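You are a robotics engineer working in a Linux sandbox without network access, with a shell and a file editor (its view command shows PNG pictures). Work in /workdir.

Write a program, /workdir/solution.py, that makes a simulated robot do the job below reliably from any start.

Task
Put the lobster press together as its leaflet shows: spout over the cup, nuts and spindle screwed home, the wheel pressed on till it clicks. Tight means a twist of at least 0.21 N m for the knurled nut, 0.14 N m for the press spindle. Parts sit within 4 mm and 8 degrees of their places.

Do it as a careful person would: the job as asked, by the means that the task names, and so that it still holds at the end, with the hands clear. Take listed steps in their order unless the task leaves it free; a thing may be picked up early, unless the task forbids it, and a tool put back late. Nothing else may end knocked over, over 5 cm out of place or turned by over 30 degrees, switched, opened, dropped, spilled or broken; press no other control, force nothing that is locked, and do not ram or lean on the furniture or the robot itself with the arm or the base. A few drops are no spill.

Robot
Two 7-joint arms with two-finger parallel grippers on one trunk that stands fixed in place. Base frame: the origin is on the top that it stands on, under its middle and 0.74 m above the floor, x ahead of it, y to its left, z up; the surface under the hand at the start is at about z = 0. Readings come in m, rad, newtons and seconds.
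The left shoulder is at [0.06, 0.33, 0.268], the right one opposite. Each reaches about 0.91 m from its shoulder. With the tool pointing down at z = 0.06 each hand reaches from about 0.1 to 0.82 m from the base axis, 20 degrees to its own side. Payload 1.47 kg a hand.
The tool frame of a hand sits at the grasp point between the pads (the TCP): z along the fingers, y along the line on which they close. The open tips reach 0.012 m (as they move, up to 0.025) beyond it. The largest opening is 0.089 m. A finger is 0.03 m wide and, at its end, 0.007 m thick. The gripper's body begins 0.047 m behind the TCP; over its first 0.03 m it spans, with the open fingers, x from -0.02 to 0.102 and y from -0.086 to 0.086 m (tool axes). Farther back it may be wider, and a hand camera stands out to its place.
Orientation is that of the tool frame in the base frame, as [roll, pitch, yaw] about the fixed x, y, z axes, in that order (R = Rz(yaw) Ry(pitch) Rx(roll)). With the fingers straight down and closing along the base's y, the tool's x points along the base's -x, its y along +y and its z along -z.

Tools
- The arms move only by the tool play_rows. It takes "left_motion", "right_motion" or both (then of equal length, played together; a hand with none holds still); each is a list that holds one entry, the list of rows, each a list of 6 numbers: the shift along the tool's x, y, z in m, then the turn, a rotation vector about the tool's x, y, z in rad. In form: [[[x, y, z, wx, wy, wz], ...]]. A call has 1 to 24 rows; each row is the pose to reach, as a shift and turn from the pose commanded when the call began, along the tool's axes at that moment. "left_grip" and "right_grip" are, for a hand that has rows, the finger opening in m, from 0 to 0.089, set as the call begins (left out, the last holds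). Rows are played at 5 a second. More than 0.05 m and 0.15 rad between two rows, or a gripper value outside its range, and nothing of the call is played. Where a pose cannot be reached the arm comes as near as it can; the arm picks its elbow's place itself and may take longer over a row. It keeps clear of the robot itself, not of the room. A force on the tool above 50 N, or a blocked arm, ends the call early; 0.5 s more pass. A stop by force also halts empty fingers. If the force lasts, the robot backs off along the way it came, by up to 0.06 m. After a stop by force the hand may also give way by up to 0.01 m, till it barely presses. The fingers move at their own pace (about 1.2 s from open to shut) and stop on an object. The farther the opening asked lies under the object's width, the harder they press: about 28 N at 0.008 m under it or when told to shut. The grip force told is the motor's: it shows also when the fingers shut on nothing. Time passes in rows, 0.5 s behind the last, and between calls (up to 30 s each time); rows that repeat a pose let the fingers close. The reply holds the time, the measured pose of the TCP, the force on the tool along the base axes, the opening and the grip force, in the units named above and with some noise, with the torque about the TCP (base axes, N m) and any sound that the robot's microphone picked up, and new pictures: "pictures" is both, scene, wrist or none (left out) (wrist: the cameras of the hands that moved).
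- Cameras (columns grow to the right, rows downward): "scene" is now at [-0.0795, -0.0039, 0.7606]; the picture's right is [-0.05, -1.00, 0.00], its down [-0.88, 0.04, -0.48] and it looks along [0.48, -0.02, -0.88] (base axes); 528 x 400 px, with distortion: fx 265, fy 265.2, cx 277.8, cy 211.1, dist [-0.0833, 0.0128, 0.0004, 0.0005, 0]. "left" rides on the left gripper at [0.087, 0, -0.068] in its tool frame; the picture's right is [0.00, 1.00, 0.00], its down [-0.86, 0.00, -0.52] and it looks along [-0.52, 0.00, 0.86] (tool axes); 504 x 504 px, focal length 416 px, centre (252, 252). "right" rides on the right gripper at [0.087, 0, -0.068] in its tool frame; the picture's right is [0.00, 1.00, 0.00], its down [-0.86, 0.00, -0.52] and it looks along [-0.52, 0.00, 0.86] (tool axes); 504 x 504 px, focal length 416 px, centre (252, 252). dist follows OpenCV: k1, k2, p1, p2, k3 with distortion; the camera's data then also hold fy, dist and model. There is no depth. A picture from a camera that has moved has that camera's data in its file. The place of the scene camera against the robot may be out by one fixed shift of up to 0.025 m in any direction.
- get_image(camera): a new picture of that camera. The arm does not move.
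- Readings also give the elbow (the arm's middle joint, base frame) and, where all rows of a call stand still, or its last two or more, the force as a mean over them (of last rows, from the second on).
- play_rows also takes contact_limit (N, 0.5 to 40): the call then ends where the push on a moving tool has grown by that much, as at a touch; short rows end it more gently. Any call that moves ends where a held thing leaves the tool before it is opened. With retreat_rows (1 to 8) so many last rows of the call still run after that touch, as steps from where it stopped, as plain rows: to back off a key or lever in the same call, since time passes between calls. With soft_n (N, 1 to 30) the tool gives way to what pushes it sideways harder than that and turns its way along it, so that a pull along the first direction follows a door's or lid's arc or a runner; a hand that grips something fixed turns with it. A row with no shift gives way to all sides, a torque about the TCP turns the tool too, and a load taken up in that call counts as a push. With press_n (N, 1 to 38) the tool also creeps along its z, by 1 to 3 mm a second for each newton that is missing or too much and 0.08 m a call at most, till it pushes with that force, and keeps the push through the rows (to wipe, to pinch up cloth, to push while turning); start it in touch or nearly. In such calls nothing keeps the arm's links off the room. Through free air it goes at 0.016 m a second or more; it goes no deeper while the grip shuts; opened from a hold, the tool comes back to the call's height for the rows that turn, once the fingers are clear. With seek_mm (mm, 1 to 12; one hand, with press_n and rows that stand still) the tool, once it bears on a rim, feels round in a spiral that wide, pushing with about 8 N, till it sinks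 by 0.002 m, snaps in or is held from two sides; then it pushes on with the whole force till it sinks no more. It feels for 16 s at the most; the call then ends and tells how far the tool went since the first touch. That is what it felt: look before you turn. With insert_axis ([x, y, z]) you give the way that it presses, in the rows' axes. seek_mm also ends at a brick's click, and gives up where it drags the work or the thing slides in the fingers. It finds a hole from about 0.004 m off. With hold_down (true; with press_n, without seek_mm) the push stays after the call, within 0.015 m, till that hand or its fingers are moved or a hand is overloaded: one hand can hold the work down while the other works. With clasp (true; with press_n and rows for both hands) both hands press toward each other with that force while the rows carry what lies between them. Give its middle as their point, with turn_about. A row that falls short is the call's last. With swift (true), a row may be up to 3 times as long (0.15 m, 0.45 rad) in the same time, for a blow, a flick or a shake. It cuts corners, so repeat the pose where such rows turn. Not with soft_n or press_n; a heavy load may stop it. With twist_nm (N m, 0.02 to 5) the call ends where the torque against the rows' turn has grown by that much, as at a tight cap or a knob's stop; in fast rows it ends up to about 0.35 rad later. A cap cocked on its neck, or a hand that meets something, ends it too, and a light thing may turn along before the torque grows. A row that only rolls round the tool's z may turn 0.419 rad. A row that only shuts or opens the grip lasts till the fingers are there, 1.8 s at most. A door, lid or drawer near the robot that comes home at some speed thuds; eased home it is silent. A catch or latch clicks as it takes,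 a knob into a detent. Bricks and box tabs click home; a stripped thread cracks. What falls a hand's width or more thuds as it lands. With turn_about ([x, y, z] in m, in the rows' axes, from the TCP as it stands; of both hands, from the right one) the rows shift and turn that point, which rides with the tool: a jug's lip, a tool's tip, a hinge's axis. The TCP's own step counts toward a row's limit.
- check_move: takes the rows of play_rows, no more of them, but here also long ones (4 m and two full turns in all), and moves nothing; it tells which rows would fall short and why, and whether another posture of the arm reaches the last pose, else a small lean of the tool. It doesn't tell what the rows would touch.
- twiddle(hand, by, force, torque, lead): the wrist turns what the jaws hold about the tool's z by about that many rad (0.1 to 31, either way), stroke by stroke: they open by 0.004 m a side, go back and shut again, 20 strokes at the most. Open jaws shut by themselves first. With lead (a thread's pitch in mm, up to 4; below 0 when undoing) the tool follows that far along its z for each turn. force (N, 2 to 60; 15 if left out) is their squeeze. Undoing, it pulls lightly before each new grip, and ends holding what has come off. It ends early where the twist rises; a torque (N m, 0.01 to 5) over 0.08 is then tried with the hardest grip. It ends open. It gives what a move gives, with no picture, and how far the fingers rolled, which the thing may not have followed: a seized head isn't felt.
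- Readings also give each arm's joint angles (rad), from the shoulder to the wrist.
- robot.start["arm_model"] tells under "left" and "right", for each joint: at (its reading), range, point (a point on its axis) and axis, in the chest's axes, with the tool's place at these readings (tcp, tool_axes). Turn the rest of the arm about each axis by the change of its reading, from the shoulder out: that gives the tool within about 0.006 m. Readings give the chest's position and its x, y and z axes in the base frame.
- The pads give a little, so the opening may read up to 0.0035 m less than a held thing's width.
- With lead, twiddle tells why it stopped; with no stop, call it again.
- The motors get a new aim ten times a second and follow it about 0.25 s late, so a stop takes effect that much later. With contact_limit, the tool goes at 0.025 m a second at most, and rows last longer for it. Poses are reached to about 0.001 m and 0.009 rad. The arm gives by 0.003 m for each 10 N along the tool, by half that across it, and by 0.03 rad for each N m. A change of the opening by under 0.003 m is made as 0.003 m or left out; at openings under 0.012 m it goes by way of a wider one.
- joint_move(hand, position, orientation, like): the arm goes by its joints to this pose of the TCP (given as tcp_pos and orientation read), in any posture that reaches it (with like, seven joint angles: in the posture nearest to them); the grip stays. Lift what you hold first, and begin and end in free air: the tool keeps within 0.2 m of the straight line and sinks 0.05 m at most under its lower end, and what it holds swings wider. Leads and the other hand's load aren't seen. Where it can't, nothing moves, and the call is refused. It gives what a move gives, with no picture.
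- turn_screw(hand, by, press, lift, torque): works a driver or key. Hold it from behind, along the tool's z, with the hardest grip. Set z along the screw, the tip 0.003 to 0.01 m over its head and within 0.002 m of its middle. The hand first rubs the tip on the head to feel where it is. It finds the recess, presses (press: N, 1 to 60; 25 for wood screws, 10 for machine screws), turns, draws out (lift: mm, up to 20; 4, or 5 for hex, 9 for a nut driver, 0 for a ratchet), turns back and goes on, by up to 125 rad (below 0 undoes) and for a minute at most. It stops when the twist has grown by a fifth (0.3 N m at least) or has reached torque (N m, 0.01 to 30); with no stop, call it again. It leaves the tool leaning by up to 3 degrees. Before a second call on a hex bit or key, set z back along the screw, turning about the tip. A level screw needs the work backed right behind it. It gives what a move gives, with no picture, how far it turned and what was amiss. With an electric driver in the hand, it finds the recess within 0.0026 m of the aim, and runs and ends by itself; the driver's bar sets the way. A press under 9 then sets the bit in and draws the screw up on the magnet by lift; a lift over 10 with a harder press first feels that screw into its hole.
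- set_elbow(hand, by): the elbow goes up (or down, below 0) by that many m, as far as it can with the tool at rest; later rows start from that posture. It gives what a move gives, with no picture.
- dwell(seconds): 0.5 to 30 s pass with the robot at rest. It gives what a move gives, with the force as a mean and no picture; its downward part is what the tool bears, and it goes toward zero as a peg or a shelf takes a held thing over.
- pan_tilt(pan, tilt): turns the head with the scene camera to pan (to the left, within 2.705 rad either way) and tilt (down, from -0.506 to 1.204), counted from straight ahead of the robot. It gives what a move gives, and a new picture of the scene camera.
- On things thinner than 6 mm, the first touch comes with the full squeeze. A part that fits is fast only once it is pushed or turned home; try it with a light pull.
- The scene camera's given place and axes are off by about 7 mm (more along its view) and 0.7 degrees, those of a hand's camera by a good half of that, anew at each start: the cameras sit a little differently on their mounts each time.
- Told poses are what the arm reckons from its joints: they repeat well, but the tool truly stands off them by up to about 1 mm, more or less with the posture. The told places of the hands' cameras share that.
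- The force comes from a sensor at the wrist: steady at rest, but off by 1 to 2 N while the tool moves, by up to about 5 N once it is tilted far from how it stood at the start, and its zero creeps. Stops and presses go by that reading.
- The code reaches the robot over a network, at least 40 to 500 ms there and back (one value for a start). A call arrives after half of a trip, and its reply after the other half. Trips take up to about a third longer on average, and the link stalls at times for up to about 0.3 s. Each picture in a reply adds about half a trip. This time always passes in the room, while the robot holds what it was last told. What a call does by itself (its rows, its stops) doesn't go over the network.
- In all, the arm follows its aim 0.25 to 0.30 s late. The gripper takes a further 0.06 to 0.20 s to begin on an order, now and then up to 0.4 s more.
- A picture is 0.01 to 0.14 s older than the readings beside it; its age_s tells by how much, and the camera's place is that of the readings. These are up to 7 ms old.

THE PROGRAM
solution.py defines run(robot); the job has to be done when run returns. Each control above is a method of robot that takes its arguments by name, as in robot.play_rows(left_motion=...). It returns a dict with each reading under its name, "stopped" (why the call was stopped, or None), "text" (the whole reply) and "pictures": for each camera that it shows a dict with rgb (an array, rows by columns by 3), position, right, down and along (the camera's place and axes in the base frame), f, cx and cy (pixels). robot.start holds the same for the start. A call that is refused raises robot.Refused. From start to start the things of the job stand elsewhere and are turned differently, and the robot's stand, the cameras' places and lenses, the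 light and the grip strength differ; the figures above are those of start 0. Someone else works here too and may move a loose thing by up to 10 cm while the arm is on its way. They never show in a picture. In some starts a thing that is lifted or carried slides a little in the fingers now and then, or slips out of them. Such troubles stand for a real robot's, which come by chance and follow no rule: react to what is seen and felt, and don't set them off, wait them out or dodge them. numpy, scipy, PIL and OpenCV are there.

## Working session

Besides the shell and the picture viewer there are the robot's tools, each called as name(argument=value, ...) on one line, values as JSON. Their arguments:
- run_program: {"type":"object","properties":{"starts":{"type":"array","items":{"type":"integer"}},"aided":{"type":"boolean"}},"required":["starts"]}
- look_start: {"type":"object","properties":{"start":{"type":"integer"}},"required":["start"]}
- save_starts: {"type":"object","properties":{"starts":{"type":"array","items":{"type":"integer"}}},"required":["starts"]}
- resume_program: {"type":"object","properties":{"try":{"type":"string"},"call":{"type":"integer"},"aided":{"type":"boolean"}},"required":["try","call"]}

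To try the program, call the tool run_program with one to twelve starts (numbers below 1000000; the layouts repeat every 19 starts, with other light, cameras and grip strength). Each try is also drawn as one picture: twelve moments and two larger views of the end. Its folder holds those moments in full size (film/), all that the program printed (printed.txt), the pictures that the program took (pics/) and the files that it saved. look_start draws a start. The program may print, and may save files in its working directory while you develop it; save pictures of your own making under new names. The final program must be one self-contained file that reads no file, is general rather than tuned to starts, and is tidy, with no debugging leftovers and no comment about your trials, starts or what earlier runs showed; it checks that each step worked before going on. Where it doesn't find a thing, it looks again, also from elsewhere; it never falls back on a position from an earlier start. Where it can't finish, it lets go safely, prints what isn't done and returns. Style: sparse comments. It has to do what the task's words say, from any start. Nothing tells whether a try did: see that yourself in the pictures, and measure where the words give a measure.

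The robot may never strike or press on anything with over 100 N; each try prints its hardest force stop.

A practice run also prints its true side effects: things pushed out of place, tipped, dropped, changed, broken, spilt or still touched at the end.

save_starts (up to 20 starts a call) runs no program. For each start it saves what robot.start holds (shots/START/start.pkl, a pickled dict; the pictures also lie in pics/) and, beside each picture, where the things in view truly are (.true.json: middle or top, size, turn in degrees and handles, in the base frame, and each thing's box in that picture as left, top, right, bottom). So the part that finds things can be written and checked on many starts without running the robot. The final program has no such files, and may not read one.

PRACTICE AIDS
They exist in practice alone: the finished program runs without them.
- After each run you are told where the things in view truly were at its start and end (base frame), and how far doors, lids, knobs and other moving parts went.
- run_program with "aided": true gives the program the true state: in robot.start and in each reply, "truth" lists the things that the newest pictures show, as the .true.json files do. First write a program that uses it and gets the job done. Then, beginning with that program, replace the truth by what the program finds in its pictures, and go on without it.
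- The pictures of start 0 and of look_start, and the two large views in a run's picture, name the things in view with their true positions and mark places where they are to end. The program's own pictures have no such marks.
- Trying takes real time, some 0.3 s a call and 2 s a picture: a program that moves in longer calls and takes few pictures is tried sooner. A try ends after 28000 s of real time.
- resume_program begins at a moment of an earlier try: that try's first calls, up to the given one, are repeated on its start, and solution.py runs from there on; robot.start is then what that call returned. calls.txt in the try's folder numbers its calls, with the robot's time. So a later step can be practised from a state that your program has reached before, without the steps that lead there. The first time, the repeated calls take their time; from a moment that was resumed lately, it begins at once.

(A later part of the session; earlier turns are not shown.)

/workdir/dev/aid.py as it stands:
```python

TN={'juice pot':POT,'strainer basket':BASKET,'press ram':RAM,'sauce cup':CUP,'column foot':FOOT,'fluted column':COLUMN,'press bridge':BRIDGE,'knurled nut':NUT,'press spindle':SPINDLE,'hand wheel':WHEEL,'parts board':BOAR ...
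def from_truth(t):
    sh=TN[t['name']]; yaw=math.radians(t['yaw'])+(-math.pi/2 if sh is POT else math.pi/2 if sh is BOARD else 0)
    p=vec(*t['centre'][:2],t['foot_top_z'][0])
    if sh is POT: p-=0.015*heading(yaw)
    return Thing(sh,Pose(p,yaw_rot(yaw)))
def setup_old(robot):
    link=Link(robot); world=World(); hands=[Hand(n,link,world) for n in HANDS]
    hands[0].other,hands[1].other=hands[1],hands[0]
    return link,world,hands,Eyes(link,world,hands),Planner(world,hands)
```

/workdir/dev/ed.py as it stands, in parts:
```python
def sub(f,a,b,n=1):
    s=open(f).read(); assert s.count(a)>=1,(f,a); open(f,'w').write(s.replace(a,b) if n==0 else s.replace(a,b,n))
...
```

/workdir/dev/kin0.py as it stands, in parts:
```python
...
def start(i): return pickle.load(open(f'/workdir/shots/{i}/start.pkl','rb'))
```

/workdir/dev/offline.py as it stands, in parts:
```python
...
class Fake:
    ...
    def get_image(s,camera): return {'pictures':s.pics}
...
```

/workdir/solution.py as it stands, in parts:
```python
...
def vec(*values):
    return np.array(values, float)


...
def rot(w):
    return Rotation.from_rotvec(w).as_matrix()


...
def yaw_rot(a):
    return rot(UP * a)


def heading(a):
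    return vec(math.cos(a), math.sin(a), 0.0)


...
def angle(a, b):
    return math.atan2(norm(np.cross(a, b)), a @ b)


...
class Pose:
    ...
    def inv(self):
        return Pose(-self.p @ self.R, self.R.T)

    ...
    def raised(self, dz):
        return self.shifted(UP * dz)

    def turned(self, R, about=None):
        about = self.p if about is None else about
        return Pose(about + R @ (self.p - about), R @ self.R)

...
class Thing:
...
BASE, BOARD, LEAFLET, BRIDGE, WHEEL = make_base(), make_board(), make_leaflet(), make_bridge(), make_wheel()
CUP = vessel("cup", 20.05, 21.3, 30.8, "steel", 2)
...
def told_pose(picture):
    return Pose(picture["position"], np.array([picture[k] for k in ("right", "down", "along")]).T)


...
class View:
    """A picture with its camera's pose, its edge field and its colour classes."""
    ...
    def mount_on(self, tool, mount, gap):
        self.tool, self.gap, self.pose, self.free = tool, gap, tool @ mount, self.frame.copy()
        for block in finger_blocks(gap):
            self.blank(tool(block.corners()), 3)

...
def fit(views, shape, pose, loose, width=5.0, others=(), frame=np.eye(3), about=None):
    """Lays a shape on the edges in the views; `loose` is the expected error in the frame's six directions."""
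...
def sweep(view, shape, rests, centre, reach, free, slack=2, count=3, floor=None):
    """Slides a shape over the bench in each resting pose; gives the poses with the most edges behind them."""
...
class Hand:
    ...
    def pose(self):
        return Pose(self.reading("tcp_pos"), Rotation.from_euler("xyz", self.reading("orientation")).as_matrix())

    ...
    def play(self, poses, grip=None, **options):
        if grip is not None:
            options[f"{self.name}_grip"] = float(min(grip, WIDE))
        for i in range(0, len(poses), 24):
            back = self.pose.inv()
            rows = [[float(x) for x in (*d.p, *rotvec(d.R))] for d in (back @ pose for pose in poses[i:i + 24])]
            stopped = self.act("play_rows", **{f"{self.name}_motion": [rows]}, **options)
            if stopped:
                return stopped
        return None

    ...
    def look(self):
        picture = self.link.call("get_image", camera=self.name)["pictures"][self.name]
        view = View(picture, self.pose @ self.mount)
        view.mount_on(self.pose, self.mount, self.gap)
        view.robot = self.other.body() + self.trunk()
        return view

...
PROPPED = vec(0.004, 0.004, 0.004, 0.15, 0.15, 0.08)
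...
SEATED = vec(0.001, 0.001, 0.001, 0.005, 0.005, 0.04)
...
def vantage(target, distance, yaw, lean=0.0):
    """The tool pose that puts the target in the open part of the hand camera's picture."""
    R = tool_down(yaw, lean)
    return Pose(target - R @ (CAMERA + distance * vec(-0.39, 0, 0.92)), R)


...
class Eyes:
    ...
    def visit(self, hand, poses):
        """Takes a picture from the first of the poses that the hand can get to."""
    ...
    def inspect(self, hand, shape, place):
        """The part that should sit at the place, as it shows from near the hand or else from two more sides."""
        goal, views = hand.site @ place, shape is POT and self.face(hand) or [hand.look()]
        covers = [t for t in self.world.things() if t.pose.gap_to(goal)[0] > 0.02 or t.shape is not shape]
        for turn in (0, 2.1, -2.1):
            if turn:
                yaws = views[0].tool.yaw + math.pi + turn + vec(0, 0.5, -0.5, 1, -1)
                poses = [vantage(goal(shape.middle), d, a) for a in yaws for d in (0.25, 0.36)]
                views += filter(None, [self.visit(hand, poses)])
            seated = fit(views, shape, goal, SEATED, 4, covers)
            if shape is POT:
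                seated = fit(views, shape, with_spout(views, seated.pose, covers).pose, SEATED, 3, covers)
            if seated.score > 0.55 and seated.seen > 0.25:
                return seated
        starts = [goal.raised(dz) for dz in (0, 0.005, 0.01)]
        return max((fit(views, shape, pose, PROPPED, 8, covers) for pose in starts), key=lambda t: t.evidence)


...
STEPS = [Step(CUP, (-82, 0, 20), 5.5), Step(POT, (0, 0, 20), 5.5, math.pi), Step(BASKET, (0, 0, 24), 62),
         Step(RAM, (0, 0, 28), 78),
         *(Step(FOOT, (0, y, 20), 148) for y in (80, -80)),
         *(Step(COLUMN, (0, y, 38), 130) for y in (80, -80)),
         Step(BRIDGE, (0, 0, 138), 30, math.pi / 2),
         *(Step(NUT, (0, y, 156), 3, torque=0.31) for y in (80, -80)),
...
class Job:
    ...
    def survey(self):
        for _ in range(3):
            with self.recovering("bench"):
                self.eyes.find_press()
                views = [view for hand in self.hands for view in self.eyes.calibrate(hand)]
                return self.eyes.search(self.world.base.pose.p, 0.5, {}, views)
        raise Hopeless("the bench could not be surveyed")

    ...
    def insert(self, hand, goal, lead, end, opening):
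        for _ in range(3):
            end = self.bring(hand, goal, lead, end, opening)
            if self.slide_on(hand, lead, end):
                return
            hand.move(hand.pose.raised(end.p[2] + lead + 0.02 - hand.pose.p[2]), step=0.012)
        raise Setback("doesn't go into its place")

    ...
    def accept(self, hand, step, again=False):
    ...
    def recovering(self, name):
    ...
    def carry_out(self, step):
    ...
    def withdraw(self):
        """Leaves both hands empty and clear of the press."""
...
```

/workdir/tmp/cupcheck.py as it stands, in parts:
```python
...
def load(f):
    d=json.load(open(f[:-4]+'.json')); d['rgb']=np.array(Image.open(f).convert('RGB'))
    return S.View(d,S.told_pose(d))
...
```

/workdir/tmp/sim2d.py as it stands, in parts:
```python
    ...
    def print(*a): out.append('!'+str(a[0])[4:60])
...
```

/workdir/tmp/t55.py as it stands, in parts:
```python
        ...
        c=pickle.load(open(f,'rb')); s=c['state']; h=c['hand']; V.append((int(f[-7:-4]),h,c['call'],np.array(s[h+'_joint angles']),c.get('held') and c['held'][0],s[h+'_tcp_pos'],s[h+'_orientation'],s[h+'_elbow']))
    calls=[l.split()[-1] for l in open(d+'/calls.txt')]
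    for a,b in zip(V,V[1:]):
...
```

```bash
cd /workdir; nproc; ls runs | sed 's/_start.*//' | uniq -c | tail -12; ls shots | tr '\n' ' '; python - <<'E'
import json,glob
f=sorted(glob.glob('shots/0/**/*.true.json',recursive=True))
print(f); print(open(f[-1]).read()[:1500])
E
cat dev/ed.py dev/build.sh dev/final.py; ls src; sed -n 1,40p dev/data.py
```

```text
2
      1 033
     12 034
     12 035
     12 036
     12 037
     12 038
      2 039
     12 040
      8 041
     12 042
      6 043
     12 044
0 1 10 11 12 13 14 15 16 17 18 2 3 4 5 6 7 8 9 ['shots/0/pics/000_left.true.json', 'shots/0/pics/000_right.true.json', 'shots/0/pics/000_scene.true.json']
{"time_s": 0.0, "things": [{"name": "juice pot", "centre": [0.39, 0.245, 0.033], "size": [0.092, 0.122, 0.066], "yaw": -28.0, "tilt": 0, "foot_top_z": [0.0, 0.066], "box": [171, 176, 208, 211]}, {"name": "strainer basket", "centre": [0.463, 0.413, 0.041], "size": [0.082, 0.082, 0.082], "yaw": -158.0, "tilt": 0, "foot_top_z": [0.0, 0.082], "box": [127, 160, 162, 195]}, {"name": "press ram", "centre": [0.278, 0.39, 0.049], "size": [0.073, 0.073, 0.098], "yaw": -132.0, "tilt": 0, "foot_top_z": [0.0, 0.098], "box": [127, 216, 158, 245]}, {"name": "sauce cup", "centre": [0.149, 0.093, 0.016], "size": [0.042, 0.042, 0.031], "yaw": 6.0, "tilt": 0, "foot_top_z": [0.0, 0.031], "box": [230, 261, 247, 278]}, {"name": "column foot", "centre": [0.392, -0.283, 0.017], "size": [0.032, 0.032, 0.018], "yaw": -138.0, "tilt": 0, "foot_top_z": [0.008, 0.026], "box": [350, 186, 362, 197]}, {"name": "fluted column", "centre": [0.415, -0.142, 0.058], "size": [0.022, 0.022, 0.1], "yaw": -91.0, "tilt": 0, "foot_top_z": [0.008, 0.108], "box": [309, 167, 320, 192]}, {"name": "column foot", "centre": [0.219, 0.099, 0.009], "size": [0.032, 0.032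, 0.018], "yaw": 83.0, "tilt": 0, "foot_top_z": [0.0, 0.018], "box": [232, 241, 244, 253]}, {"name": "fluted column", "centre": [0.413, -0.202, 0.058], "size": [0.022, 0.022, 0.1], "yaw": -91.0, "tilt": 0, "foot_top_z": [0.008, 0.108], "box": [326, 167, 339, 191]}, {"name": "press bridge", "centre": [0.173, -0.17, 0.009], "size": [0.196, 0.03, 0.018], "yaw": -85.0
def sub(f,a,b,n=1):
    s=open(f).read(); assert s.count(a)>=1,(f,a); open(f,'w').write(s.replace(a,b) if n==0 else s.replace(a,b,n))
def between(f,a,b,new):
    s=open(f).read(); i=s.index(a); j=s.index(b,i) if b else len(s); open(f,'w').write(s[:i]+new+s[j:])
A,B,T,C,D,W,F,S,G,H,J=['/workdir/src/'+n+'.py' for n in 'a_util b_shape b_tparts c_vision d_kin e_world f_hand f_spot g_eyes h_grasp j_job'.split()]
#!/bin/bash
# usage: build.sh [extra files]
cd /workdir; cat src/*.py "$@" > solution.py; python -c "import ast;ast.parse(open('solution.py').read())"; wc -l solution.py
# builds solution.py from src without the dev calls
import glob,re,ast
s=''.join(open(f).read() for f in sorted(glob.glob('/workdir/src/*.py')))
a='''        for f in (sunk, slid):
            d = tool.inv() @ f.pose
'''
assert a in s; s=s.replace(a,'')
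s=re.sub(r'(?m)^ +(log|note)\(.*\n','',s)
assert not re.search(r'\b(snap\(|note\(|_c\[|\.n\b)',s) and not re.search(r'(?<!\.)\blog\(',s)
tree=ast.parse(s); open('/workdir/solution.py','w').write(s)
names=[n for n in ast.walk(tree) if isinstance(n,ast.Name)]; attrs=[n for n in ast.walk(tree) if isinstance(n,ast.Attribute)]
loaded={n.id for n in names if isinstance(n.ctx,ast.Load)}|{n.attr for n in attrs if isinstance(n.ctx,ast.Load)}
for n in ast.walk(tree):
    if isinstance(n,(ast.FunctionDef,ast.ClassDef)) and n.name not in loaded and not n.name.startswith('__') and n.name!='run': print('unused def',n.name)
    if isinstance(n,ast.FunctionDef):
        L={m.id for m in ast.walk(n) if isinstance(m,ast.Name) and isinstance(m.ctx,ast.Load)}
        for v in {m.id for m in ast.walk(n) if isinstance(m,ast.Name) and isinstance(m.ctx,ast.Store)}|{a.arg for a in n.args.args}:
            if v not in L and v not in('_','self'): print('unused local',n.name,v)
for v in {n.id for n in names if isinstance(n.ctx,ast.Store)}|{n.attr for n in attrs if isinstance(n.ctx,ast.Store)}:
    if v not in loaded and v!='_': print('never read',v)
L=s.split('\n'); print(len(L),'lines; longest',max(map(len,L)),'; over 130:',[i+1 for i,l in enumerate(L) if len(l)>130],'; comments',sum(l.strip().startswith('#') for l in L),'docstrings',s.count('"""')//2)
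a_util.py
b_shape.py
b_tparts.py
c_vision.py
d_kin.py
e_world.py
f_hand.py
f_spot.py
g_eyes.py
h_grasp.py
j_job.py
exec(open('/workdir/dev/all.py').read()); exec(open('/workdir/dev/pnp.py').read()); exec(open('/workdir/dev/offline.py').read()); exec(open('/workdir/dev/aid.py').read())
def dataset(run,snapf=None):
    """job (restored), views, truth dicts"""
    d=f'/workdir/runs/{run}'; n=int(run.split('start')[1])
    job,more=offline(snapf or sorted(glob.glob(d+'/s*.pkl'))[0],n%19); views=[]; truth={}
    H={h.name:h for h in job.hands}
    for f in sorted(glob.glob(d+'/v*.pkl')):
        c=pk(f); h=H[c['hand']]; job.link.state.update(c['state']); job.link.state['pictures']={h.name:c}
        v=View(c,h.pose@h.mount); v.mount_on(h.pose,h.mount,h.gap); v.hand=h.name; v.n=int(f[-7:-4]); v.state=c['state']; v.held=c.get('held'); v.truth=c.get('truth')
        v.robot=h.other.body()+Balls(h.arm.balls(h.q[None])[:,TRUNK_BALLS],h.arm.radii[TRUNK_BALLS]); views.append(v)
        for t in c.get('truth') or []:
            if t['name'] in TN: truth[(t['name'],tuple(t['centre']))]=t
    return job,views,list(truth.values())
def tcentre(t):
    p=vec(*t['centre'])
    if TN[t['name']] is POT: p-=0.015*heading(math.radians(t['yaw'])-math.pi/2)
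    return p
SURVEYS=['016_start1','016_start2']+[f'017_start{i}' for i in (24,25,28,31,32,35)]
```

```bash
cd /workdir && grep -n "def sink" -B2 -A45 solution.py | head -110; grep -n "def check_hold" -A32 solution.py; grep -n "    def confirm" -A32 solution.py;  grep -n "    def plan" -A40 solution.py
```

```text
1092-                break
1093-
1094:    def sink(self, height, step, limit):
1095-        """Goes straight down to a height, or until something pushes back."""
1096-        start = self.pose
1097-        count = max(2, math.ceil((start.p[2] - height) / step))
1098-        return self.play([start.raised((height - start.p[2]) * (i + 1) / count) for i in range(count)], contact_limit=limit)
1099-
1100-    def seek(self, force, width):
1101-        return self.play([self.pose] * 4, press_n=force, seek_mm=width, insert_axis=(-UP @ self.pose.R).tolist())
1102-
1103-    def lift(self):
1104-        """Takes a load straight up till it is free, or back along the fingers where something overhangs."""
1105-        def room(pose):
1106-            path = self.arm.follow(self.q, [pose])
1107-            return min(self.world.clearance(self.outline().at(pose))[0], self.elbow_room(path)[-1], 0.004 * len(path) - 0.004)
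1108-
1109-        for pose in sorted((self.pose.raised(0.04), backed(self.pose, 0.04)), key=lambda p: -room(p)):
1110-            if not self.move(pose, step=0.012):
1111-                break
1112-        for _ in range(4):
1113-            if self.world.base.distance(self.pose(self.held.dots)).min() < 0.004:
1114-                self.move(self.pose.raised(0.04), step=0.012)
1115-
1116-    def relax(self):
1117-        """Gives way to the sideways force on the tool."""
1118-        self.link.call("dwell", seconds=0.5)
1119-        push = self.reading("contact_force") * [1, 1, 0]
1120-        self.move(self.pose.shifted(np.clip(0.00015 * push, -0.002, 0.002) + 0.001 * UP))
1121-
1122-    def grip(self, gap):
1123-        self.play([self.pose], grip=gap)
1124-
1125-    def look(self):
1126-        picture = self.link.call("get_image", camera=self.name)["pictures"][self.name]
1127-        view = View(picture, self.pose @ self.mount)
1128-        view.mount_on(self.pose, self.mount, self.gap)
1129-        view.robot = self.other.body() + self.trunk()
1130-        return view
1131-
1132-    def elbow_room(self, postures, other=None):
1133-        """The least clearance in each posture: of the links from the room, and of links and hand from the robot."""
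1134-        centres, radii, world = self.arm.balls(postures), self.arm.radii, self.world
1135-        links = Balls(centres[:, TRUNK_BALLS.stop:], radii[TRUNK_BALLS.stop:])
1136-        hand = self.outline(0.06, fingers=False).on(*self.arm.tools(postures))
1137-        limb, end = links + hand, Balls(centres[:, WRIST_BALLS], radii[WRIST_BALLS]) + hand
1138-        own = norm(end.centres[:, :, None] - centres[:, None, :13]) - radii[:13] - end.radii[:, None]
1139-        return np.min([world.clearance(links), links.lowest() - 0.02, own.min((1, 2)) - 0.018,
1697:    def check_hold(self, hand):
1698-        """Measures how the held part sits between the pads: it may have sunk, or also turned."""
1699-        view, shape, tool = hand.look(), hand.held.shape, hand.pose
1700-        expected, pinch, plumb = tool @ hand.held.pose, tool((0, 0, 0.017)), swing(tool.axis, -UP) @ tool.R
1701-        sunk = max((fit([view], shape, expected.raised(-dz), FIRMLY_HELD, 3, frame=plumb, about=pinch)
1702-                    for dz in (0, 0.003, 0.006)), key=lambda t: t.evidence)
1703-        shifts = np.stack(np.meshgrid(np.arange(-14, 15), [0], np.arange(-14, 23)), -1).reshape(-1, 3) * MM @ tool.R.T
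1704-        hunches = []
1705-        for tip in np.arange(-10, 11) * 0.03 if sunk.score < 0.58 else ():
1706-            pose = expected.turned(rot(tip * tool.R[:, 1]), pinch)
1707-            edges = [x[::2] for x in shape.edges(pose.local(view.pose.p))]
1708-            score = scan(view, view.votes(3) * view.free, pose, edges, shifts)
1709-            hunches.append(Thing(shape, pose.shifted(shifts[score.argmax()]), score.max()))
1710-        starts = [sunk, *sorted(hunches, key=lambda t: -t.score)[:4]]
1711-        slid = max((fit([view], shape, t.pose, LOOSELY_HELD, 5, frame=tool.R, about=pinch) for t in starts),
1712-                   key=lambda t: t.evidence)
1713-        found = slid if slid.score > max(sunk.score + 0.07, 0.55) and slid.evidence > sunk.evidence else sunk
1714-        hand.held.pose = tool.inv() @ found.pose
1715-
1716-    def face(self, hand):
1717-        """Pictures of the press from the front left and right, where the spout stands out."""
1718-        target, turns = hand.site((-0.05, 0, 0.05)), vec(0.9, 0.6, 1.2, 0.3, 1.5)
1719-        sides = [[vantage(target, d, hand.site.yaw + side * a) for a in turns for d in (0.3, 0.38)] for side in (-1, 1)]
1720-        sides.sort(key=lambda poses: hand.pose.gap_to(poses[0])[1])
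1721-        return list(filter(None, (self.visit(hand, poses) for poses in sides)))
1722-
1723-    def inspect(self, hand, shape, place):
1724-        """The part that should sit at the place, as it shows from near the hand or else from two more sides."""
1725-        goal, views = hand.site @ place, shape is POT and self.face(hand) or [hand.look()]
1726-        covers = [t for t in self.world.things() if t.pose.gap_to(goal)[0] > 0.02 or t.shape is not shape]
1727-        for turn in (0, 2.1, -2.1):
1728-            if turn:
1729-                yaws = views[0].tool.yaw + math.pi + turn + vec(0, 0.5, -0.5, 1, -1)
1680:    def confirm(self, part, view):
1681-        """Measures a loose part anew from close by; False if it is no longer there."""
1682-        spotter, shape, views = Spotter(self.world), part.shape, [*part.close_views[-3:], view]
1683-        starts = [part]
1684-        if len(views) == 1:
1685-            rest = part.pose.shifted(-part.middle * [1, 1, 0])
1686-            starts += sweep(view, shape, [rest], part.middle, 0.025, view.free, slack=3, count=1)
1687-        found = max((spotter.refine(views, t, 6 if len(views) == 1 else 3, part) for t in starts), key=lambda t: t.evidence)
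1688-        if shape is POT:
1689-            found = spotter.refine(views, with_spout(views, found.pose), 3, part)
1690-        score = found.score if found.tilt < 0.7 else found.scores.mean()
1691-        mirrors_copper = any(t.shape is BASKET and norm(t.middle - found.middle) < 0.03 for t in self.world.things(part))
1692-        if min(score, found.scores[-1] + 0.05) < 0.48 or not (mirrors_copper or coloured_right(view, found)):
1693-            return False
1694-        part.pose, part.close_views = found.pose, views
1695-        return True
1696-
1697-    def check_hold(self, hand):
1698-        """Measures how the held part sits between the pads: it may have sunk, or also turned."""
1699-        view, shape, tool = hand.look(), hand.held.shape, hand.pose
1700-        expected, pinch, plumb = tool @ hand.held.pose, tool((0, 0, 0.017)), swing(tool.axis, -UP) @ tool.R
1701-        sunk = max((fit([view], shape, expected.raised(-dz), FIRMLY_HELD, 3, frame=plumb, about=pinch)
1702-                    for dz in (0, 0.003, 0.006)), key=lambda t: t.evidence)
1703-        shifts = np.stack(np.meshgrid(np.arange(-14, 15), [0], np.arange(-14, 23)), -1).reshape(-1, 3) * MM @ tool.R.T
1704-        hunches = []
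1705-        for tip in np.arange(-10, 11) * 0.03 if sunk.score < 0.58 else ():
1706-            pose = expected.turned(rot(tip * tool.R[:, 1]), pinch)
1707-            edges = [x[::2] for x in shape.edges(pose.local(view.pose.p))]
1708-            score = scan(view, view.votes(3) * view.free, pose, edges, shifts)
1709-            hunches.append(Thing(shape, pose.shifted(shifts[score.argmax()]), score.max()))
1710-        starts = [sunk, *sorted(hunches, key=lambda t: -t.score)[:4]]
1711-        slid = max((fit([view], shape, t.pose, LOOSELY_HELD, 5, frame=tool.R, about=pinch) for t in starts),
1712-                   key=lambda t: t.evidence)
1894:    def plan(self, part, goal, lead, limit=DEAREST, among=None, but=None):
1895-        """The best way to take the part and leave it at the goal, or None."""
1896-        best, but = None, but or part
1897-        bodies = {hand: hand.other.parked_body() for hand in self.hands}
1898-        for grasp in grasps(part.shape) if among is None else dict.fromkeys(g for g, _ in among):
1899-            hands = [hand for hand in self.hands if grasp.cost < limit and (among is None or (grasp, hand) in among)]
1900-            leaves = hands and self.stances(part.shape, goal, grasp, but)
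1901-            takes = leaves and self.stances(part.shape, part.pose, grasp, but)
1902-            for hand in hands if takes else ():
1903-                reach = norm((part.pose.p - hand.arm.foot)[:2])
1904-                cost = grasp.cost + 0.15 * hand.parked + 2.5 * max(0.0, reach - 0.45)
1905-                taking, take = self.easiest(hand, takes, hand.pose, bodies[hand], limit - cost - min(t[0] for t in leaves))
1906-                if take is not None:
1907-                    tool = grasp.on(part.pose, take[0])
1908-                    leaving, leave = self.easiest(hand, leaves, tool, bodies[hand], limit - cost - taking, lead)
1909-                    if leave is not None:
1910-                        limit = cost + taking + leaving
1911-                        best = Plan(limit, hand, part, goal, grasp, take, leave)
1912-        return best
1913-
1914-    def handier_end(self, part, goal, lead):
1915-        """For a part that is alike at both ends, the one of its two poses from which it is best taken to the goal."""
1916-        def rank(pose):
1917-            plan = self.plan(Thing(part.shape, pose), goal, lead, but=part)
1918-            return plan.cost if plan else DEAREST, -len(list(self.options(part.shape, pose, part)))
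1919-
1920-        return min((part.pose, flipped(part).pose), key=rank)
1921-
1922-    def free_spots(self, hand, shape, but=None):
1923-        """Level places with room round them, those that both hands reach easily first."""
1924-        spots = np.stack(np.meshgrid(np.arange(0.15, 0.6, 0.02), np.arange(-0.7, 0.7, 0.02), [0.03]), -1).reshape(-1, 3)
1925-        others = [t for t in self.world.things(but) if t.shape is not BOARD]
1926-        room = np.min([self.world.walls(spots) - 0.08, self.world.base.distance(spots) - 0.02,
1927-                       *(t.distance(spots - 0.02 * UP) for t in others)], 0)
1928-        reaches = [norm((spots - h.arm.foot)[:, :2]) for h in (hand, hand.other)]
1929-        cost = np.abs(reaches[0] - 0.38) + 0.3 * np.maximum(reaches[1] - 0.55, 0) - 4 * np.minimum(room - shape.size, 0.07)
1930-        floors = np.array([self.world.floor(spots + (shape.size + 0.012) * heading(a)) for a in np.arange(8) * math.pi / 4])
1931-        spots[:, 2] = np.nan_to_num(floors[0])
1932-        if self.world.board is not None:
1933-            pegs = np.min([s.distance(self.world.board.pose.local(spots + 0.01 * UP)) for s in BOARD.solids[1:]], 0)
1934-            cost += 4 * np.maximum(0.03 + shape.size - pegs, 0)
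```

```bash
cd /workdir && python - <<'E'
import json
d=json.load(open('shots/17/pics/000_scene.true.json'))
print([ (t['name'],t['centre'],t['yaw']) for t in d['things']][9:], [k for k in d])
E
cat dev/offline.py | head -40; cat dev/aid.py | head -40; grep -n "def find_press" -A32 solution.py
```

```text
[('knurled nut', [0.095, -0.176, 0.013], -168.0), ('knurled nut', [0.248, -0.438, 0.013], 107.0), ('press spindle', [0.414, -0.03, 0.029], -3.0), ('hand wheel', [0.431, -0.296, 0.022], 75.0), ('lobster press leaflet', [0.578, 0.031, 0.133], -89.0), ('parts board', [0.331, -0.228, 0.019], -87.0)] ['time_s', 'things']
import base64
exec(open('/workdir/dev/hooks.py').read().replace("open('log.txt','a',buffering=1)","sys.stdout").replace("def print(*a)","def _noprint(*a)"))
class Fake:
    class Refused(Exception): pass
    def __init__(s,start,state=None):
        s.start=pk(f'/workdir/shots/{start}/start.pkl'); s.pics=s.start['pictures']
        if state: s.start.update(state)
    def get_image(s,camera): return {'pictures':s.pics}
def offline(snapf,start,viewf=None):
    r=Fake(start%19,viewf and pk(viewf)['state']); return restore(r,base64.b64encode(open(snapf,'rb').read()))

TN={'juice pot':POT,'strainer basket':BASKET,'press ram':RAM,'sauce cup':CUP,'column foot':FOOT,'fluted column':COLUMN,'press bridge':BRIDGE,'knurled nut':NUT,'press spindle':SPINDLE,'hand wheel':WHEEL,'parts board':BOARD}
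def from_truth(t):
    sh=TN[t['name']]; yaw=math.radians(t['yaw'])+(-math.pi/2 if sh is POT else math.pi/2 if sh is BOARD else 0)
    p=vec(*t['centre'][:2],t['foot_top_z'][0])
    if sh is POT: p-=0.015*heading(yaw)
    return Thing(sh,Pose(p,yaw_rot(yaw)))
def setup_old(robot):
    link=Link(robot); world=World(); hands=[Hand(n,link,world) for n in HANDS]
    hands[0].other,hands[1].other=hands[1],hands[0]
    return link,world,hands,Eyes(link,world,hands),Planner(world,hands)
1583:    def find_press(self):
1584-        """Finds the base and the leaflet with the head camera."""
1585-        for pan, tilt in ((None, None), (0, 1.05), (-0.4, 1.0), (0.4, 1.0), (0, 0.8)):
1586-            reply = self.link.call("pan_tilt", pan=pan, tilt=tilt) if tilt else self.link.call("get_image", camera="scene")
1587-            view = self.overview(reply["pictures"]["scene"])
1588-            rests = [Pose(R=yaw_rot(a)) for a in np.arange(-0.36, 0.37, 0.06)]
1589-            hunch = sweep(view, BASE, rests, vec(0.4, 0, 0), 0.45, view.free)[0]
1590-            if hunch.score > 0.38:
1591-                base = fit([view], BASE, hunch.pose, vec(0.01, 0.01, 0.015, 0.005, 0.005, 0.05), 3, [view.robot])
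1592-                rests = [Pose(UP * base.pose.p[2], yaw_rot(base.pose.yaw + a)) for a in np.arange(-0.3, 0.31, 0.03)]
1593-                hunches = sweep(view, LEAFLET, rests, base.pose((0.15, 0, 0)), 0.2, view.free, count=4)
1594-                leaflet = max((fit([view], LEAFLET, h.pose, vec(0.01, 0.01, 0.002, 0.002, 0.002, 0.03), 3, [view.robot])
1595-                               for h in hunches), key=lambda t: t.score)
1596-                if leaflet.score > 0.4:
1597-                    for thing in (base, leaflet):
1598-                        thing.pose = Pose(thing.pose.p * [1, 1, 0], yaw_rot(thing.pose.yaw))
1599-                    self.world.base, self.world.leaflet, self.world.doubt = base, leaflet, 0.03
1600-                    return
1601-        raise Setback("the press is not in sight")
1602-
1603-    def visit(self, hand, poses):
1604-        """Takes a picture from the first of the poses that the hand can get to."""
1605-        outline, other = hand.outline(WIDE), hand.other.parked_body()
1606-        roomy = (p for p in poses if self.world.clearance(outline.at(p))[0] > 0.03 and hand.strain([p], other, 1.6) < 1.6)
1607-        for pose in itertools.islice(roomy, 3):
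1608-            hand.other.park()
1609-            with suppress(Setback):
1610-                hand.travel(pose, grip=WIDE)
1611-                return hand.look()
1612-        return None
1613-
1614-    def calibrate(self, hand):
1615-        """Measures the hand's camera and the base in three views, replacing any view that disagrees."""
```

```bash
cd /workdir && cat > tmp/cupall.py <<'E'
import os; os.environ['OMP_NUM_THREADS']='1'; os.environ['OPENBLAS_NUM_THREADS']='1'
import sys, json, glob, math
sys.path.insert(0,'/workdir'); sys.dont_write_bytecode=True
import numpy as np, cv2
cv2.setNumThreads(1)
from PIL import Image
from solution import *
from multiprocessing import Pool
def load(f):
    d=json.load(open(f[:-4]+'.json')); d['rgb']=np.array(Image.open(f).convert('RGB'))
    return View(d,told_pose(d))
def one(r):
  try:
    calls=[l.split()[-1] for l in open(r+'/calls.txt')]
    pics=[f for f in sorted(glob.glob(r+'/pics/*.png')) if not os.path.basename(f).startswith('000')]
    k=-1; run=[]; f=None
    for c in calls:
        if c in('get_image','pan_tilt'):
            k+=1
            if len(run)>=5 and set(run)=={'play_rows'}: f=pics[k]; break
            run=[]
        else: run.append(c)
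    v=load(pics[0])
    rests=[Pose(R=yaw_rot(a)) for a in np.arange(-0.36,0.37,0.06)]
    b=sweep(v,BASE,rests,vec(0.4,0,0),0.3,v.free)[0]
    b=fit([v],BASE,b.pose,vec(0.01,0.01,0.015,0.005,0.005,0.05),3)
    base=Pose(b.pose.p*[1,1,0],yaw_rot(b.pose.yaw))
    v=load(pics[1])
    b=sweep(v,BASE,[Pose(R=yaw_rot(base.yaw+a)) for a in(-.02,0,.02)],base.p,0.04,v.free,slack=3)[0]
    b=fit([v],BASE,b.pose,vec(.005,.005,.003,.005,.005,.03),6)
    v=load(f)
    mount=Pose(vec(0.087,0,-0.068),np.array([[0,1,0],[-0.857,0,-0.515],[-0.515,0,0.857]]).T)
    v.mount_on(v.pose@mount.inv(),mount,0.058)
    oth=[Thing(CUP,b.pose@STEPS[0].place)]
    b=fit([v],BASE,b.pose,vec(.005,.005,.002,.008,.008,.02),18,oth)
    b=fit([v],BASE,b.pose,vec(.002,.002,.002,.008,.008,.01),4,oth)
    goal=b.pose@STEPS[0].place; cov=[b]
    s=fit([v],CUP,goal,SEATED,4,cov)
    p=fit([v],CUP,s.pose,PROPPED,4,cov)
    alts=[fit([v],CUP,goal.turned(rot(0.13*heading(a)),goal(CUP.middle)).raised(0.002),PROPPED,4,cov) for a in np.arange(6)*math.tau/6]
    q=max(alts,key=lambda t:t.evidence)
    T=lambda t: math.degrees(angle(t.pose.axis,goal.axis))
    return '%s %s base %.2f | seated %.2f ev %.0f | loose %.2f ev %+.1f tilt %.1f | multi %.2f ev %+.1f tilt %.1f'%(r[5:],os.path.basename(f),b.score,s.score,s.evidence,p.score,p.evidence-s.evidence,T(p),q.score,q.evidence-s.evidence,T(q))
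  except Exception as e: return r+' '+repr(e)
rs=sorted(glob.glob('runs/044*')+glob.glob('runs/042*')+glob.glob('runs/040*')+glob.glob('runs/038*')+glob.glob('runs/037*'),reverse=True)
with Pool(2) as P:
    for l in P.imap(one,rs): print(l,flush=True)
E
time timeout 200 python tmp/cupall.py
```

```text
044_start179 097_left.png base 0.71 | seated 0.78 ev 58 | loose 0.79 ev +1.0 tilt 0.6 | multi 0.78 ev +1.4 tilt 0.7
044_start178 085_right.png base 0.79 | seated 0.79 ev 70 | loose 0.79 ev +0.6 tilt 0.4 | multi 0.79 ev +0.8 tilt 0.4
044_start177 072_left.png base 0.75 | seated 0.82 ev 76 | loose 0.83 ev +0.9 tilt 0.5 | multi 0.83 ev +1.2 tilt 0.5
044_start176 070_left.png base 0.74 | seated 0.80 ev 72 | loose 0.81 ev +1.8 tilt 0.7 | multi 0.81 ev +2.0 tilt 0.7
044_start175 075_right.png base 0.73 | seated 0.74 ev 50 | loose 0.75 ev +2.3 tilt 0.9 | multi 0.74 ev +2.7 tilt 1.0
044_start174 066_right.png base 0.78 | seated 0.80 ev 73 | loose 0.82 ev -0.2 tilt 0.7 | multi 0.82 ev +2.7 tilt 0.8
044_start173 102_left.png base 0.70 | seated 0.72 ev 48 | loose 0.73 ev +1.8 tilt 0.8 | multi 0.72 ev +1.5 tilt 0.9
044_start172 067_left.png base 0.83 | seated 0.82 ev 69 | loose 0.82 ev +2.8 tilt 1.5 | multi 0.82 ev +3.4 tilt 1.5
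044_start171 066_right.png base 0.77 | seated 0.75 ev 61 | loose 0.75 ev -0.3 tilt 0.3 | multi 0.75 ev +0.2 tilt 0.3
044_start170 063_right.png base 0.79 | seated 0.82 ev 75 | loose 0.82 ev +0.3 tilt 0.2 | multi 0.82 ev +1.0 tilt 0.2
044_start169 060_right.png base 0.75 | seated 0.58 ev 27 | loose 0.86 ev +54.5 tilt 7.5 | multi 0.85 ev +54.0 tilt 7.5
044_start168 068_right.png base 0.79 | seated 0.77 ev 66 | loose 0.77 ev +0.4 tilt 0.3 | multi 0.77 ev +0.2 tilt 0.3
042_start167 068_right.png base 0.77 | seated 0.79 ev 69 | loose 0.79 ev -0.8 tilt 0.3 | multi 0.79 ev +0.2 tilt 0.3
042_start166 064_left.png base 0.79 | seated 0.85 ev 74 | loose 0.85 ev +0.2 tilt 0.1 | multi 0.85 ev +0.1 tilt 0.1
042_start165 082_left.png base 0.82 | seated 0.83 ev 77 | loose 0.83 ev -0.0 tilt 0.1 | multi 0.83 ev +0.1 tilt 0.1
042_start164 068_left.png base 0.73 | seated 0.71 ev 45 | loose 0.72 ev +3.3 tilt 0.9 | multi 0.72 ev +4.1 tilt 1.0
042_start163 079_left.png base 0.75 | seated 0.78 ev 68 | loose 0.78 ev +0.6 tilt 0.3 | multi 0.78 ev +0.9 tilt 0.3
042_start162 067_right.png base 0.74 | seated 0.77 ev 61 | loose 0.79 ev +5.8 tilt 1.2 | multi 0.80 ev +6.1 tilt 1.2
042_start161 121_right.png base 0.78 | seated 0.80 ev 66 | loose 0.81 ev +1.7 tilt 0.9 | multi 0.81 ev +3.9 tilt 0.8
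042_start160 101_left.png base 0.75 | seated 0.79 ev 60 | loose 0.80 ev +1.2 tilt 0.6 | multi 0.80 ev +3.3 tilt 0.7
042_start159 068_right.png base 0.76 | seated 0.77 ev 65 | loose 0.77 ev -0.0 tilt 0.1 | multi 0.77 ev +1.0 tilt 0.0
042_start158 068_left.png base 0.75 | seated 0.76 ev 64 | loose 0.76 ev +0.2 tilt 0.6 | multi 0.77 ev +1.0 tilt 0.6
042_start157 075_left.png base 0.73 | seated 0.78 ev 69 | loose 0.79 ev +0.1 tilt 0.4 | multi 0.79 ev +0.3 tilt 0.4
042_start156 097_right.png base 0.09 | seated 0.06 ev -67 | loose 0.08 ev +1.3 tilt 3.7 | multi 0.13 ev +9.5 tilt 8.2
040_start155 066_right.png base 0.75 | seated 0.74 ev 60 | loose 0.75 ev +1.7 tilt 0.7 | multi 0.75 ev +2.0 tilt 0.7
040_start154 093_left.png base 0.74 | seated 0.77 ev 54 | loose 0.78 ev +1.2 tilt 0.5 | multi 0.77 ev +2.4 tilt 0.5
040_start153 133_right.png base 0.72 | seated 0.78 ev 68 | loose 0.79 ev +1.5 tilt 0.7 | multi 0.79 ev +1.6 tilt 0.7
040_start152 065_right.png base 0.71 | seated 0.78 ev 68 | loose 0.79 ev +1.1 tilt 0.4 | multi 0.79 ev +1.2 tilt 0.4
040_start151 071_left.png base 0.70 | seated 0.77 ev 67 | loose 0.78 ev +1.1 tilt 0.6 | multi 0.78 ev +1.2 tilt 0.5
040_start150 066_right.png base 0.76 | seated 0.83 ev 78 | loose 0.83 ev +0.2 tilt 0.2 | multi 0.83 ev +0.2 tilt 0.2
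040_start149 066_right.png base 0.79 | seated 0.84 ev 80 | loose 0.85 ev +2.4 tilt 0.6 | multi 0.85 ev +2.8 tilt 0.5
040_start148 069_right.png base 0.79 | seated 0.79 ev 70 | loose 0.79 ev -1.6 tilt 0.5 | multi 0.80 ev -1.2 tilt 0.5
040_start147 087_right.png base 0.81 | seated 0.74 ev 60 | loose 0.75 ev +1.3 tilt 0.4 | multi 0.75 ev +1.6 tilt 0.4
040_start146 091_left.png base 0.82 | seated 0.83 ev 73 | loose 0.85 ev +7.1 tilt 1.4 | multi 0.84 ev +7.2 tilt 1.3
040_start145 068_left.png base 0.74 | seated 0.71 ev 44 | loose 0.71 ev +1.1 tilt 0.8 | multi 0.71 ev +4.1 tilt 1.0
040_start144 078_left.png base 0.82 | seated 0.81 ev 68 | loose 0.82 ev +3.8 tilt 1.2 | multi 0.82 ev +3.7 tilt 1.3
038_start143 077_right.png base 0.68 | seated 0.76 ev 58 | loose 0.77 ev +2.8 tilt 0.9 | multi 0.77 ev +2.9 tilt 1.0
038_start142 115_right.png base 0.73 | seated 0.83 ev 77 | loose 0.83 ev +0.3 tilt 0.3 | multi 0.83 ev +0.9 tilt 0.2
038_start141 096_left.png base 0.72 | seated 0.84 ev 66 | loose 0.85 ev +2.6 tilt 0.9 | multi 0.85 ev +3.2 tilt 0.9
038_start140 066_right.png base 0.78 | seated 0.78 ev 68 | loose 0.78 ev -0.1 tilt 0.1 | multi 0.78 ev -0.2 tilt 0.1
038_start139 070_left.png base 0.78 | seated 0.78 ev 67 | loose 0.78 ev +0.4 tilt 0.2 | multi 0.78 ev +0.4 tilt 0.2
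038_start138 069_left.png base 0.75 | seated 0.82 ev 77 | loose 0.82 ev -0.1 tilt 0.2 | multi 0.82 ev -0.0 tilt 0.2
038_start137 074_right.png base 0.72 | seated 0.75 ev 52 | loose 0.75 ev +2.3 tilt 1.0 | multi 0.76 ev +4.5 tilt 1.1
038_start136 061_right.png base 0.84 | seated 0.76 ev 63 | loose 0.76 ev +1.1 tilt 0.6 | multi 0.76 ev +1.4 tilt 0.6
038_start135 060_right.png base 0.57 | seated 0.38 ev -11 | loose 0.76 ev +58.7 tilt 2.1 | multi 0.77 ev +59.9 tilt 2.1
038_start134 067_left.png base 0.79 | seated 0.79 ev 70 | loose 0.80 ev +1.3 tilt 0.5 | multi 0.80 ev +1.4 tilt 0.5
038_start133 067_right.png base 0.80 | seated 0.78 ev 67 | loose 0.78 ev -0.2 tilt 0.3 | multi 0.78 ev +0.1 tilt 0.3
038_start132 088_right.png base 0.60 | seated 0.80 ev 71 | loose 0.84 ev +8.0 tilt 1.4 | multi 0.84 ev +8.4 tilt 1.4
037_start131 071_right.png base 0.81 | seated 0.81 ev 74 | loose 0.81 ev +0.1 tilt 0.2 | multi 0.82 ev +2.1 tilt 0.3
037_start130 075_right.png base 0.69 | seated 0.77 ev 65 | loose 0.77 ev -0.3 tilt 0.9 | multi 0.77 ev +0.6 tilt 1.0
037_start129 070_left.png base 0.78 | seated 0.76 ev 60 | loose 0.77 ev +1.5 tilt 0.6 | multi 0.76 ev +1.2 tilt 0.8
037_start128 067_left.png base 0.78 | seated 0.84 ev 72 | loose 0.84 ev +0.1 tilt 0.2 | multi 0.84 ev +0.1 tilt 0.2
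037_start127 091_left.png base 0.80 | seated 0.85 ev 83 | loose 0.86 ev +0.6 tilt 0.4 | multi 0.86 ev +2.6 tilt 0.4
037_start126 068_left.png base 0.74 | seated 0.71 ev 45 | loose 0.72 ev +1.6 tilt 0.8 | multi 0.71 ev +2.2 tilt 0.9
037_start125 081_left.png base 0.79 | seated 0.82 ev 77 | loose 0.82 ev -0.4 tilt 0.1 | multi 0.83 ev +0.6 tilt 0.1
037_start124 067_right.png base 0.77 | seated 0.76 ev 58 | loose 0.78 ev +4.4 tilt 1.0 | multi 0.77 ev +3.5 tilt 1.1
037_start123 077_right.png base 0.79 | seated 0.79 ev 70 | loose 0.79 ev +0.0 tilt 0.2 | multi 0.79 ev +0.4 tilt 0.2
037_start122 093_left.png base 0.72 | seated 0.80 ev 61 | loose 0.81 ev +1.6 tilt 0.7 | multi 0.79 ev +1.9 tilt 0.7
037_start121 067_right.png base 0.83 | seated 0.75 ev 61 | loose 0.75 ev +1.5 tilt 0.6 | multi 0.75 ev +1.8 tilt 0.7
037_start120 068_left.png base 0.71 | seated 0.79 ev 70 | loose 0.79 ev +0.4 tilt 0.4 | multi 0.80 ev +1.1 tilt 0.4
real	0m30.659s
user	0m58.011s
sys	0m0.873s
```

```bash
cd /workdir && cp -r src tmp/src_bak16 && python - <<'E'
exec(open('dev/ed.py').read())
sub(G,'''            if seated.score > 0.55 and seated.seen > 0.25:
                return seated
''','''            if seated.score > 0.55 and seated.seen > 0.25:
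                leaning = fit(views, shape, seated.pose, PROPPED, 4, covers) if shape is CUP else seated
                caught = angle(leaning.pose.axis, goal.axis) > 0.07 and leaning.score > seated.score + 0.1
                return leaning if caught else seated
''')
E
python dev/final.py && cp solution.py tmp/final_v5.py && diff tmp/final_v4.py tmp/final_v5.py; cat >> solution.py <<'E'


def run(robot):
    job = Job(robot)
    job.survey()
    print([(t.shape.name, np.round(t.middle, 4), round(math.degrees(t.tilt), 1)) for t in job.world.loose if t.shape is CUP])
    job.world.loose = [t for t in job.world.loose if t.shape is not CUP]
    hand = job.hands[1]
    goal = hand.site @ STEPS[0].place
    job.eyes.visit(hand, [vantage(goal(CUP.middle), d, a) for d in (0.2, 0.25) for a in (0, 0.5, -0.5, 1, -1)])
    with job.recovering("cup"):
        job.accept(hand, STEPS[0])
    print([(t.shape.name, np.round(t.middle, 4), round(math.degrees(t.tilt), 1)) for t in job.world.loose if t.shape is CUP])
    job.carry_out(STEPS[0])
    hand = min(job.hands, key=lambda h: h.parked)
    t = fit([hand.look()], CUP, hand.site @ STEPS[0].place, PROPPED, 4, [job.world.base])
    print("after", t.score, math.degrees(t.tilt))
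    job.withdraw()
E
```

```text
2534 lines; longest 126 ; over 130: [] ; comments 16 docstrings 120
1736c1736,1738
<                 return seated
---
>                 leaning = fit(views, shape, seated.pose, PROPPED, 4, covers) if shape is CUP else seated
>                 caught = angle(leaning.pose.axis, goal.axis) > 0.07 and leaning.score > seated.score + 0.1
>                 return leaning if caught else seated
```

resume_program(try="044_start169", call=48, aided=false)

```text
start 169: the program crashed; ended at 118 s after 0 calls; force stops 0; side effects: none; picture: runs/045_start169/film.png
truly, at the start (base frame, m): juice pot middle [0.348, 0.151, 0.033], turned -58.0 degrees; strainer basket middle [0.452, 0.335, 0.041], turned 34.0 degrees; press ram middle [0.271, 0.336, 0.049], turned 132.0 degrees; sauce cup middle [0.144, 0.002, 0.016], turned 7.0 degrees; column foot middle [0.116, 0.066, 0.009], turned -160.0 degrees; fluted column middle [0.407, -0.144, 0.058], turned -87.0 degrees; column foot middle [0.292, -0.302, 0.017], turned -135.0 degrees; fluted column middle [0.41, -0.204, 0.058], turned -87.0 degrees; press bridge middle [0.239, -0.132, 0.017], turned 170.0 degrees; knurled nut middle [0.095, -0.176, 0.013], turned -168.0 degrees; press spindle middle [0.414, -0.03, 0.029], turned -3.0 degrees; hand wheel middle [0.431, -0.296, 0.022], turned 75.0 degrees; lobster press leaflet middle [0.578, 0.03, 0.133], turned -89.0 degrees; parts board middle [0.331, -0.228, 0.019], turned -87.0 degrees
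truly, at the end (base frame, m): juice pot middle [0.348, 0.151, 0.033], turned -58.0 degrees; strainer basket middle [0.452, 0.335, 0.041], turned 34.0 degrees; press ram middle [0.271, 0.336, 0.049], turned 132.0 degrees; sauce cup middle [0.254, 0.004, 0.038], turned 16.0 degrees; column foot middle [0.116, 0.066, 0.009], turned -160.0 degrees; fluted column middle [0.407, -0.144, 0.058], turned -87.0 degrees; column foot middle [0.292, -0.302, 0.017], turned -135.0 degrees; fluted column middle [0.41, -0.204, 0.058], turned -87.0 degrees; press bridge middle [0.239, -0.132, 0.017], turned 170.0 degrees; knurled nut middle [0.095, -0.176, 0.013], turned -168.0 degrees; knurled nut middle [0.248, -0.438, 0.013], turned 107.0 degrees; press spindle middle [0.414, -0.03, 0.029], turned -3.0 degrees; hand wheel middle [0.431, -0.296, 0.022], turned 75.0 degrees; parts board middle [0.331, -0.228, 0.019], turned -87.0 degrees; lobster press leaflet middle [0.578, 0.03, 0.133], turned -89.0 degrees
Traceback (most recent call last):
  File "solution.py", line 2537, in run
    job = Job(robot)
  File "solution.py", line 2139, in __init__
    self.hands = [Hand(name, self.link, self.world) for name in HANDS]
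                  ~~~~^^^^^^^^^^^^^^^^^^^^^^^^^^^^^
  File "solution.py", line 1028, in __init__
    self.mount = self.pose.inv() @ told_pose(link.state["pictures"][name])
                                             ~~~~~~~~~~~~~~~~~~~~~~^^^^^^
KeyError: 'left'
```

```bash
cd /workdir && cp tmp/final_v5.py solution.py; ls runs | tail -2
```

```text
044_start179
045_start169
```

```bash
cd /workdir && cp tmp/final_v5.py solution.py && cat >> solution.py <<'E'


def run(robot):
    pics = {c: robot.get_image(camera=c)["pictures"][c] for c in ("left", "right", "scene")}
    robot.start["pictures"] = pics
    if "arm_model" not in robot.start:
        robot.start["arm_model"] = ARM_MODEL
    job = Job(robot)
    job.survey()
    print([(t.shape.name, np.round(t.middle, 4), round(math.degrees(t.tilt), 1)) for t in job.world.loose if t.shape is CUP])
    job.world.loose = [t for t in job.world.loose if t.shape is not CUP]
    hand = job.hands[1]
    goal = hand.site @ STEPS[0].place
    job.eyes.visit(hand, [vantage(goal(CUP.middle), d, a) for d in (0.2, 0.25) for a in (0, 0.5, -0.5, 1, -1)])
    with job.recovering("cup"):
        job.accept(hand, STEPS[0])
    print([(t.shape.name, np.round(t.middle, 4), round(math.degrees(t.tilt), 1)) for t in job.world.loose if t.shape is CUP])
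    job.carry_out(STEPS[0])
    hand = min(job.hands, key=lambda h: h.parked)
    t = fit([hand.look()], CUP, hand.site @ STEPS[0].place, PROPPED, 4, [job.world.base])
    print("after", t.score, math.degrees(t.tilt))
    job.withdraw()
E
python - <<'E'
import pickle, numpy as np, json
s=pickle.load(open('/workdir/shots/17/start.pkl','rb'))
open('/workdir/solution.py','a').write('\nARM_MODEL = '+json.dumps(s['arm_model'],default=lambda a:np.asarray(a).tolist())+'\n')
E
grep -n "robot.start\|arm_model" solution.py | cut -c1-160
```

```text
1027:        self.arm = Arm(link.state["arm_model"][name], np.array(link.state["chest position"]))
1233:        self.robot, self.state, self.sounds = robot, dict(robot.start), []
2538:    robot.start["pictures"] = pics
2539:    if "arm_model" not in robot.start:
2540:        robot.start["arm_model"] = ARM_MODEL
```

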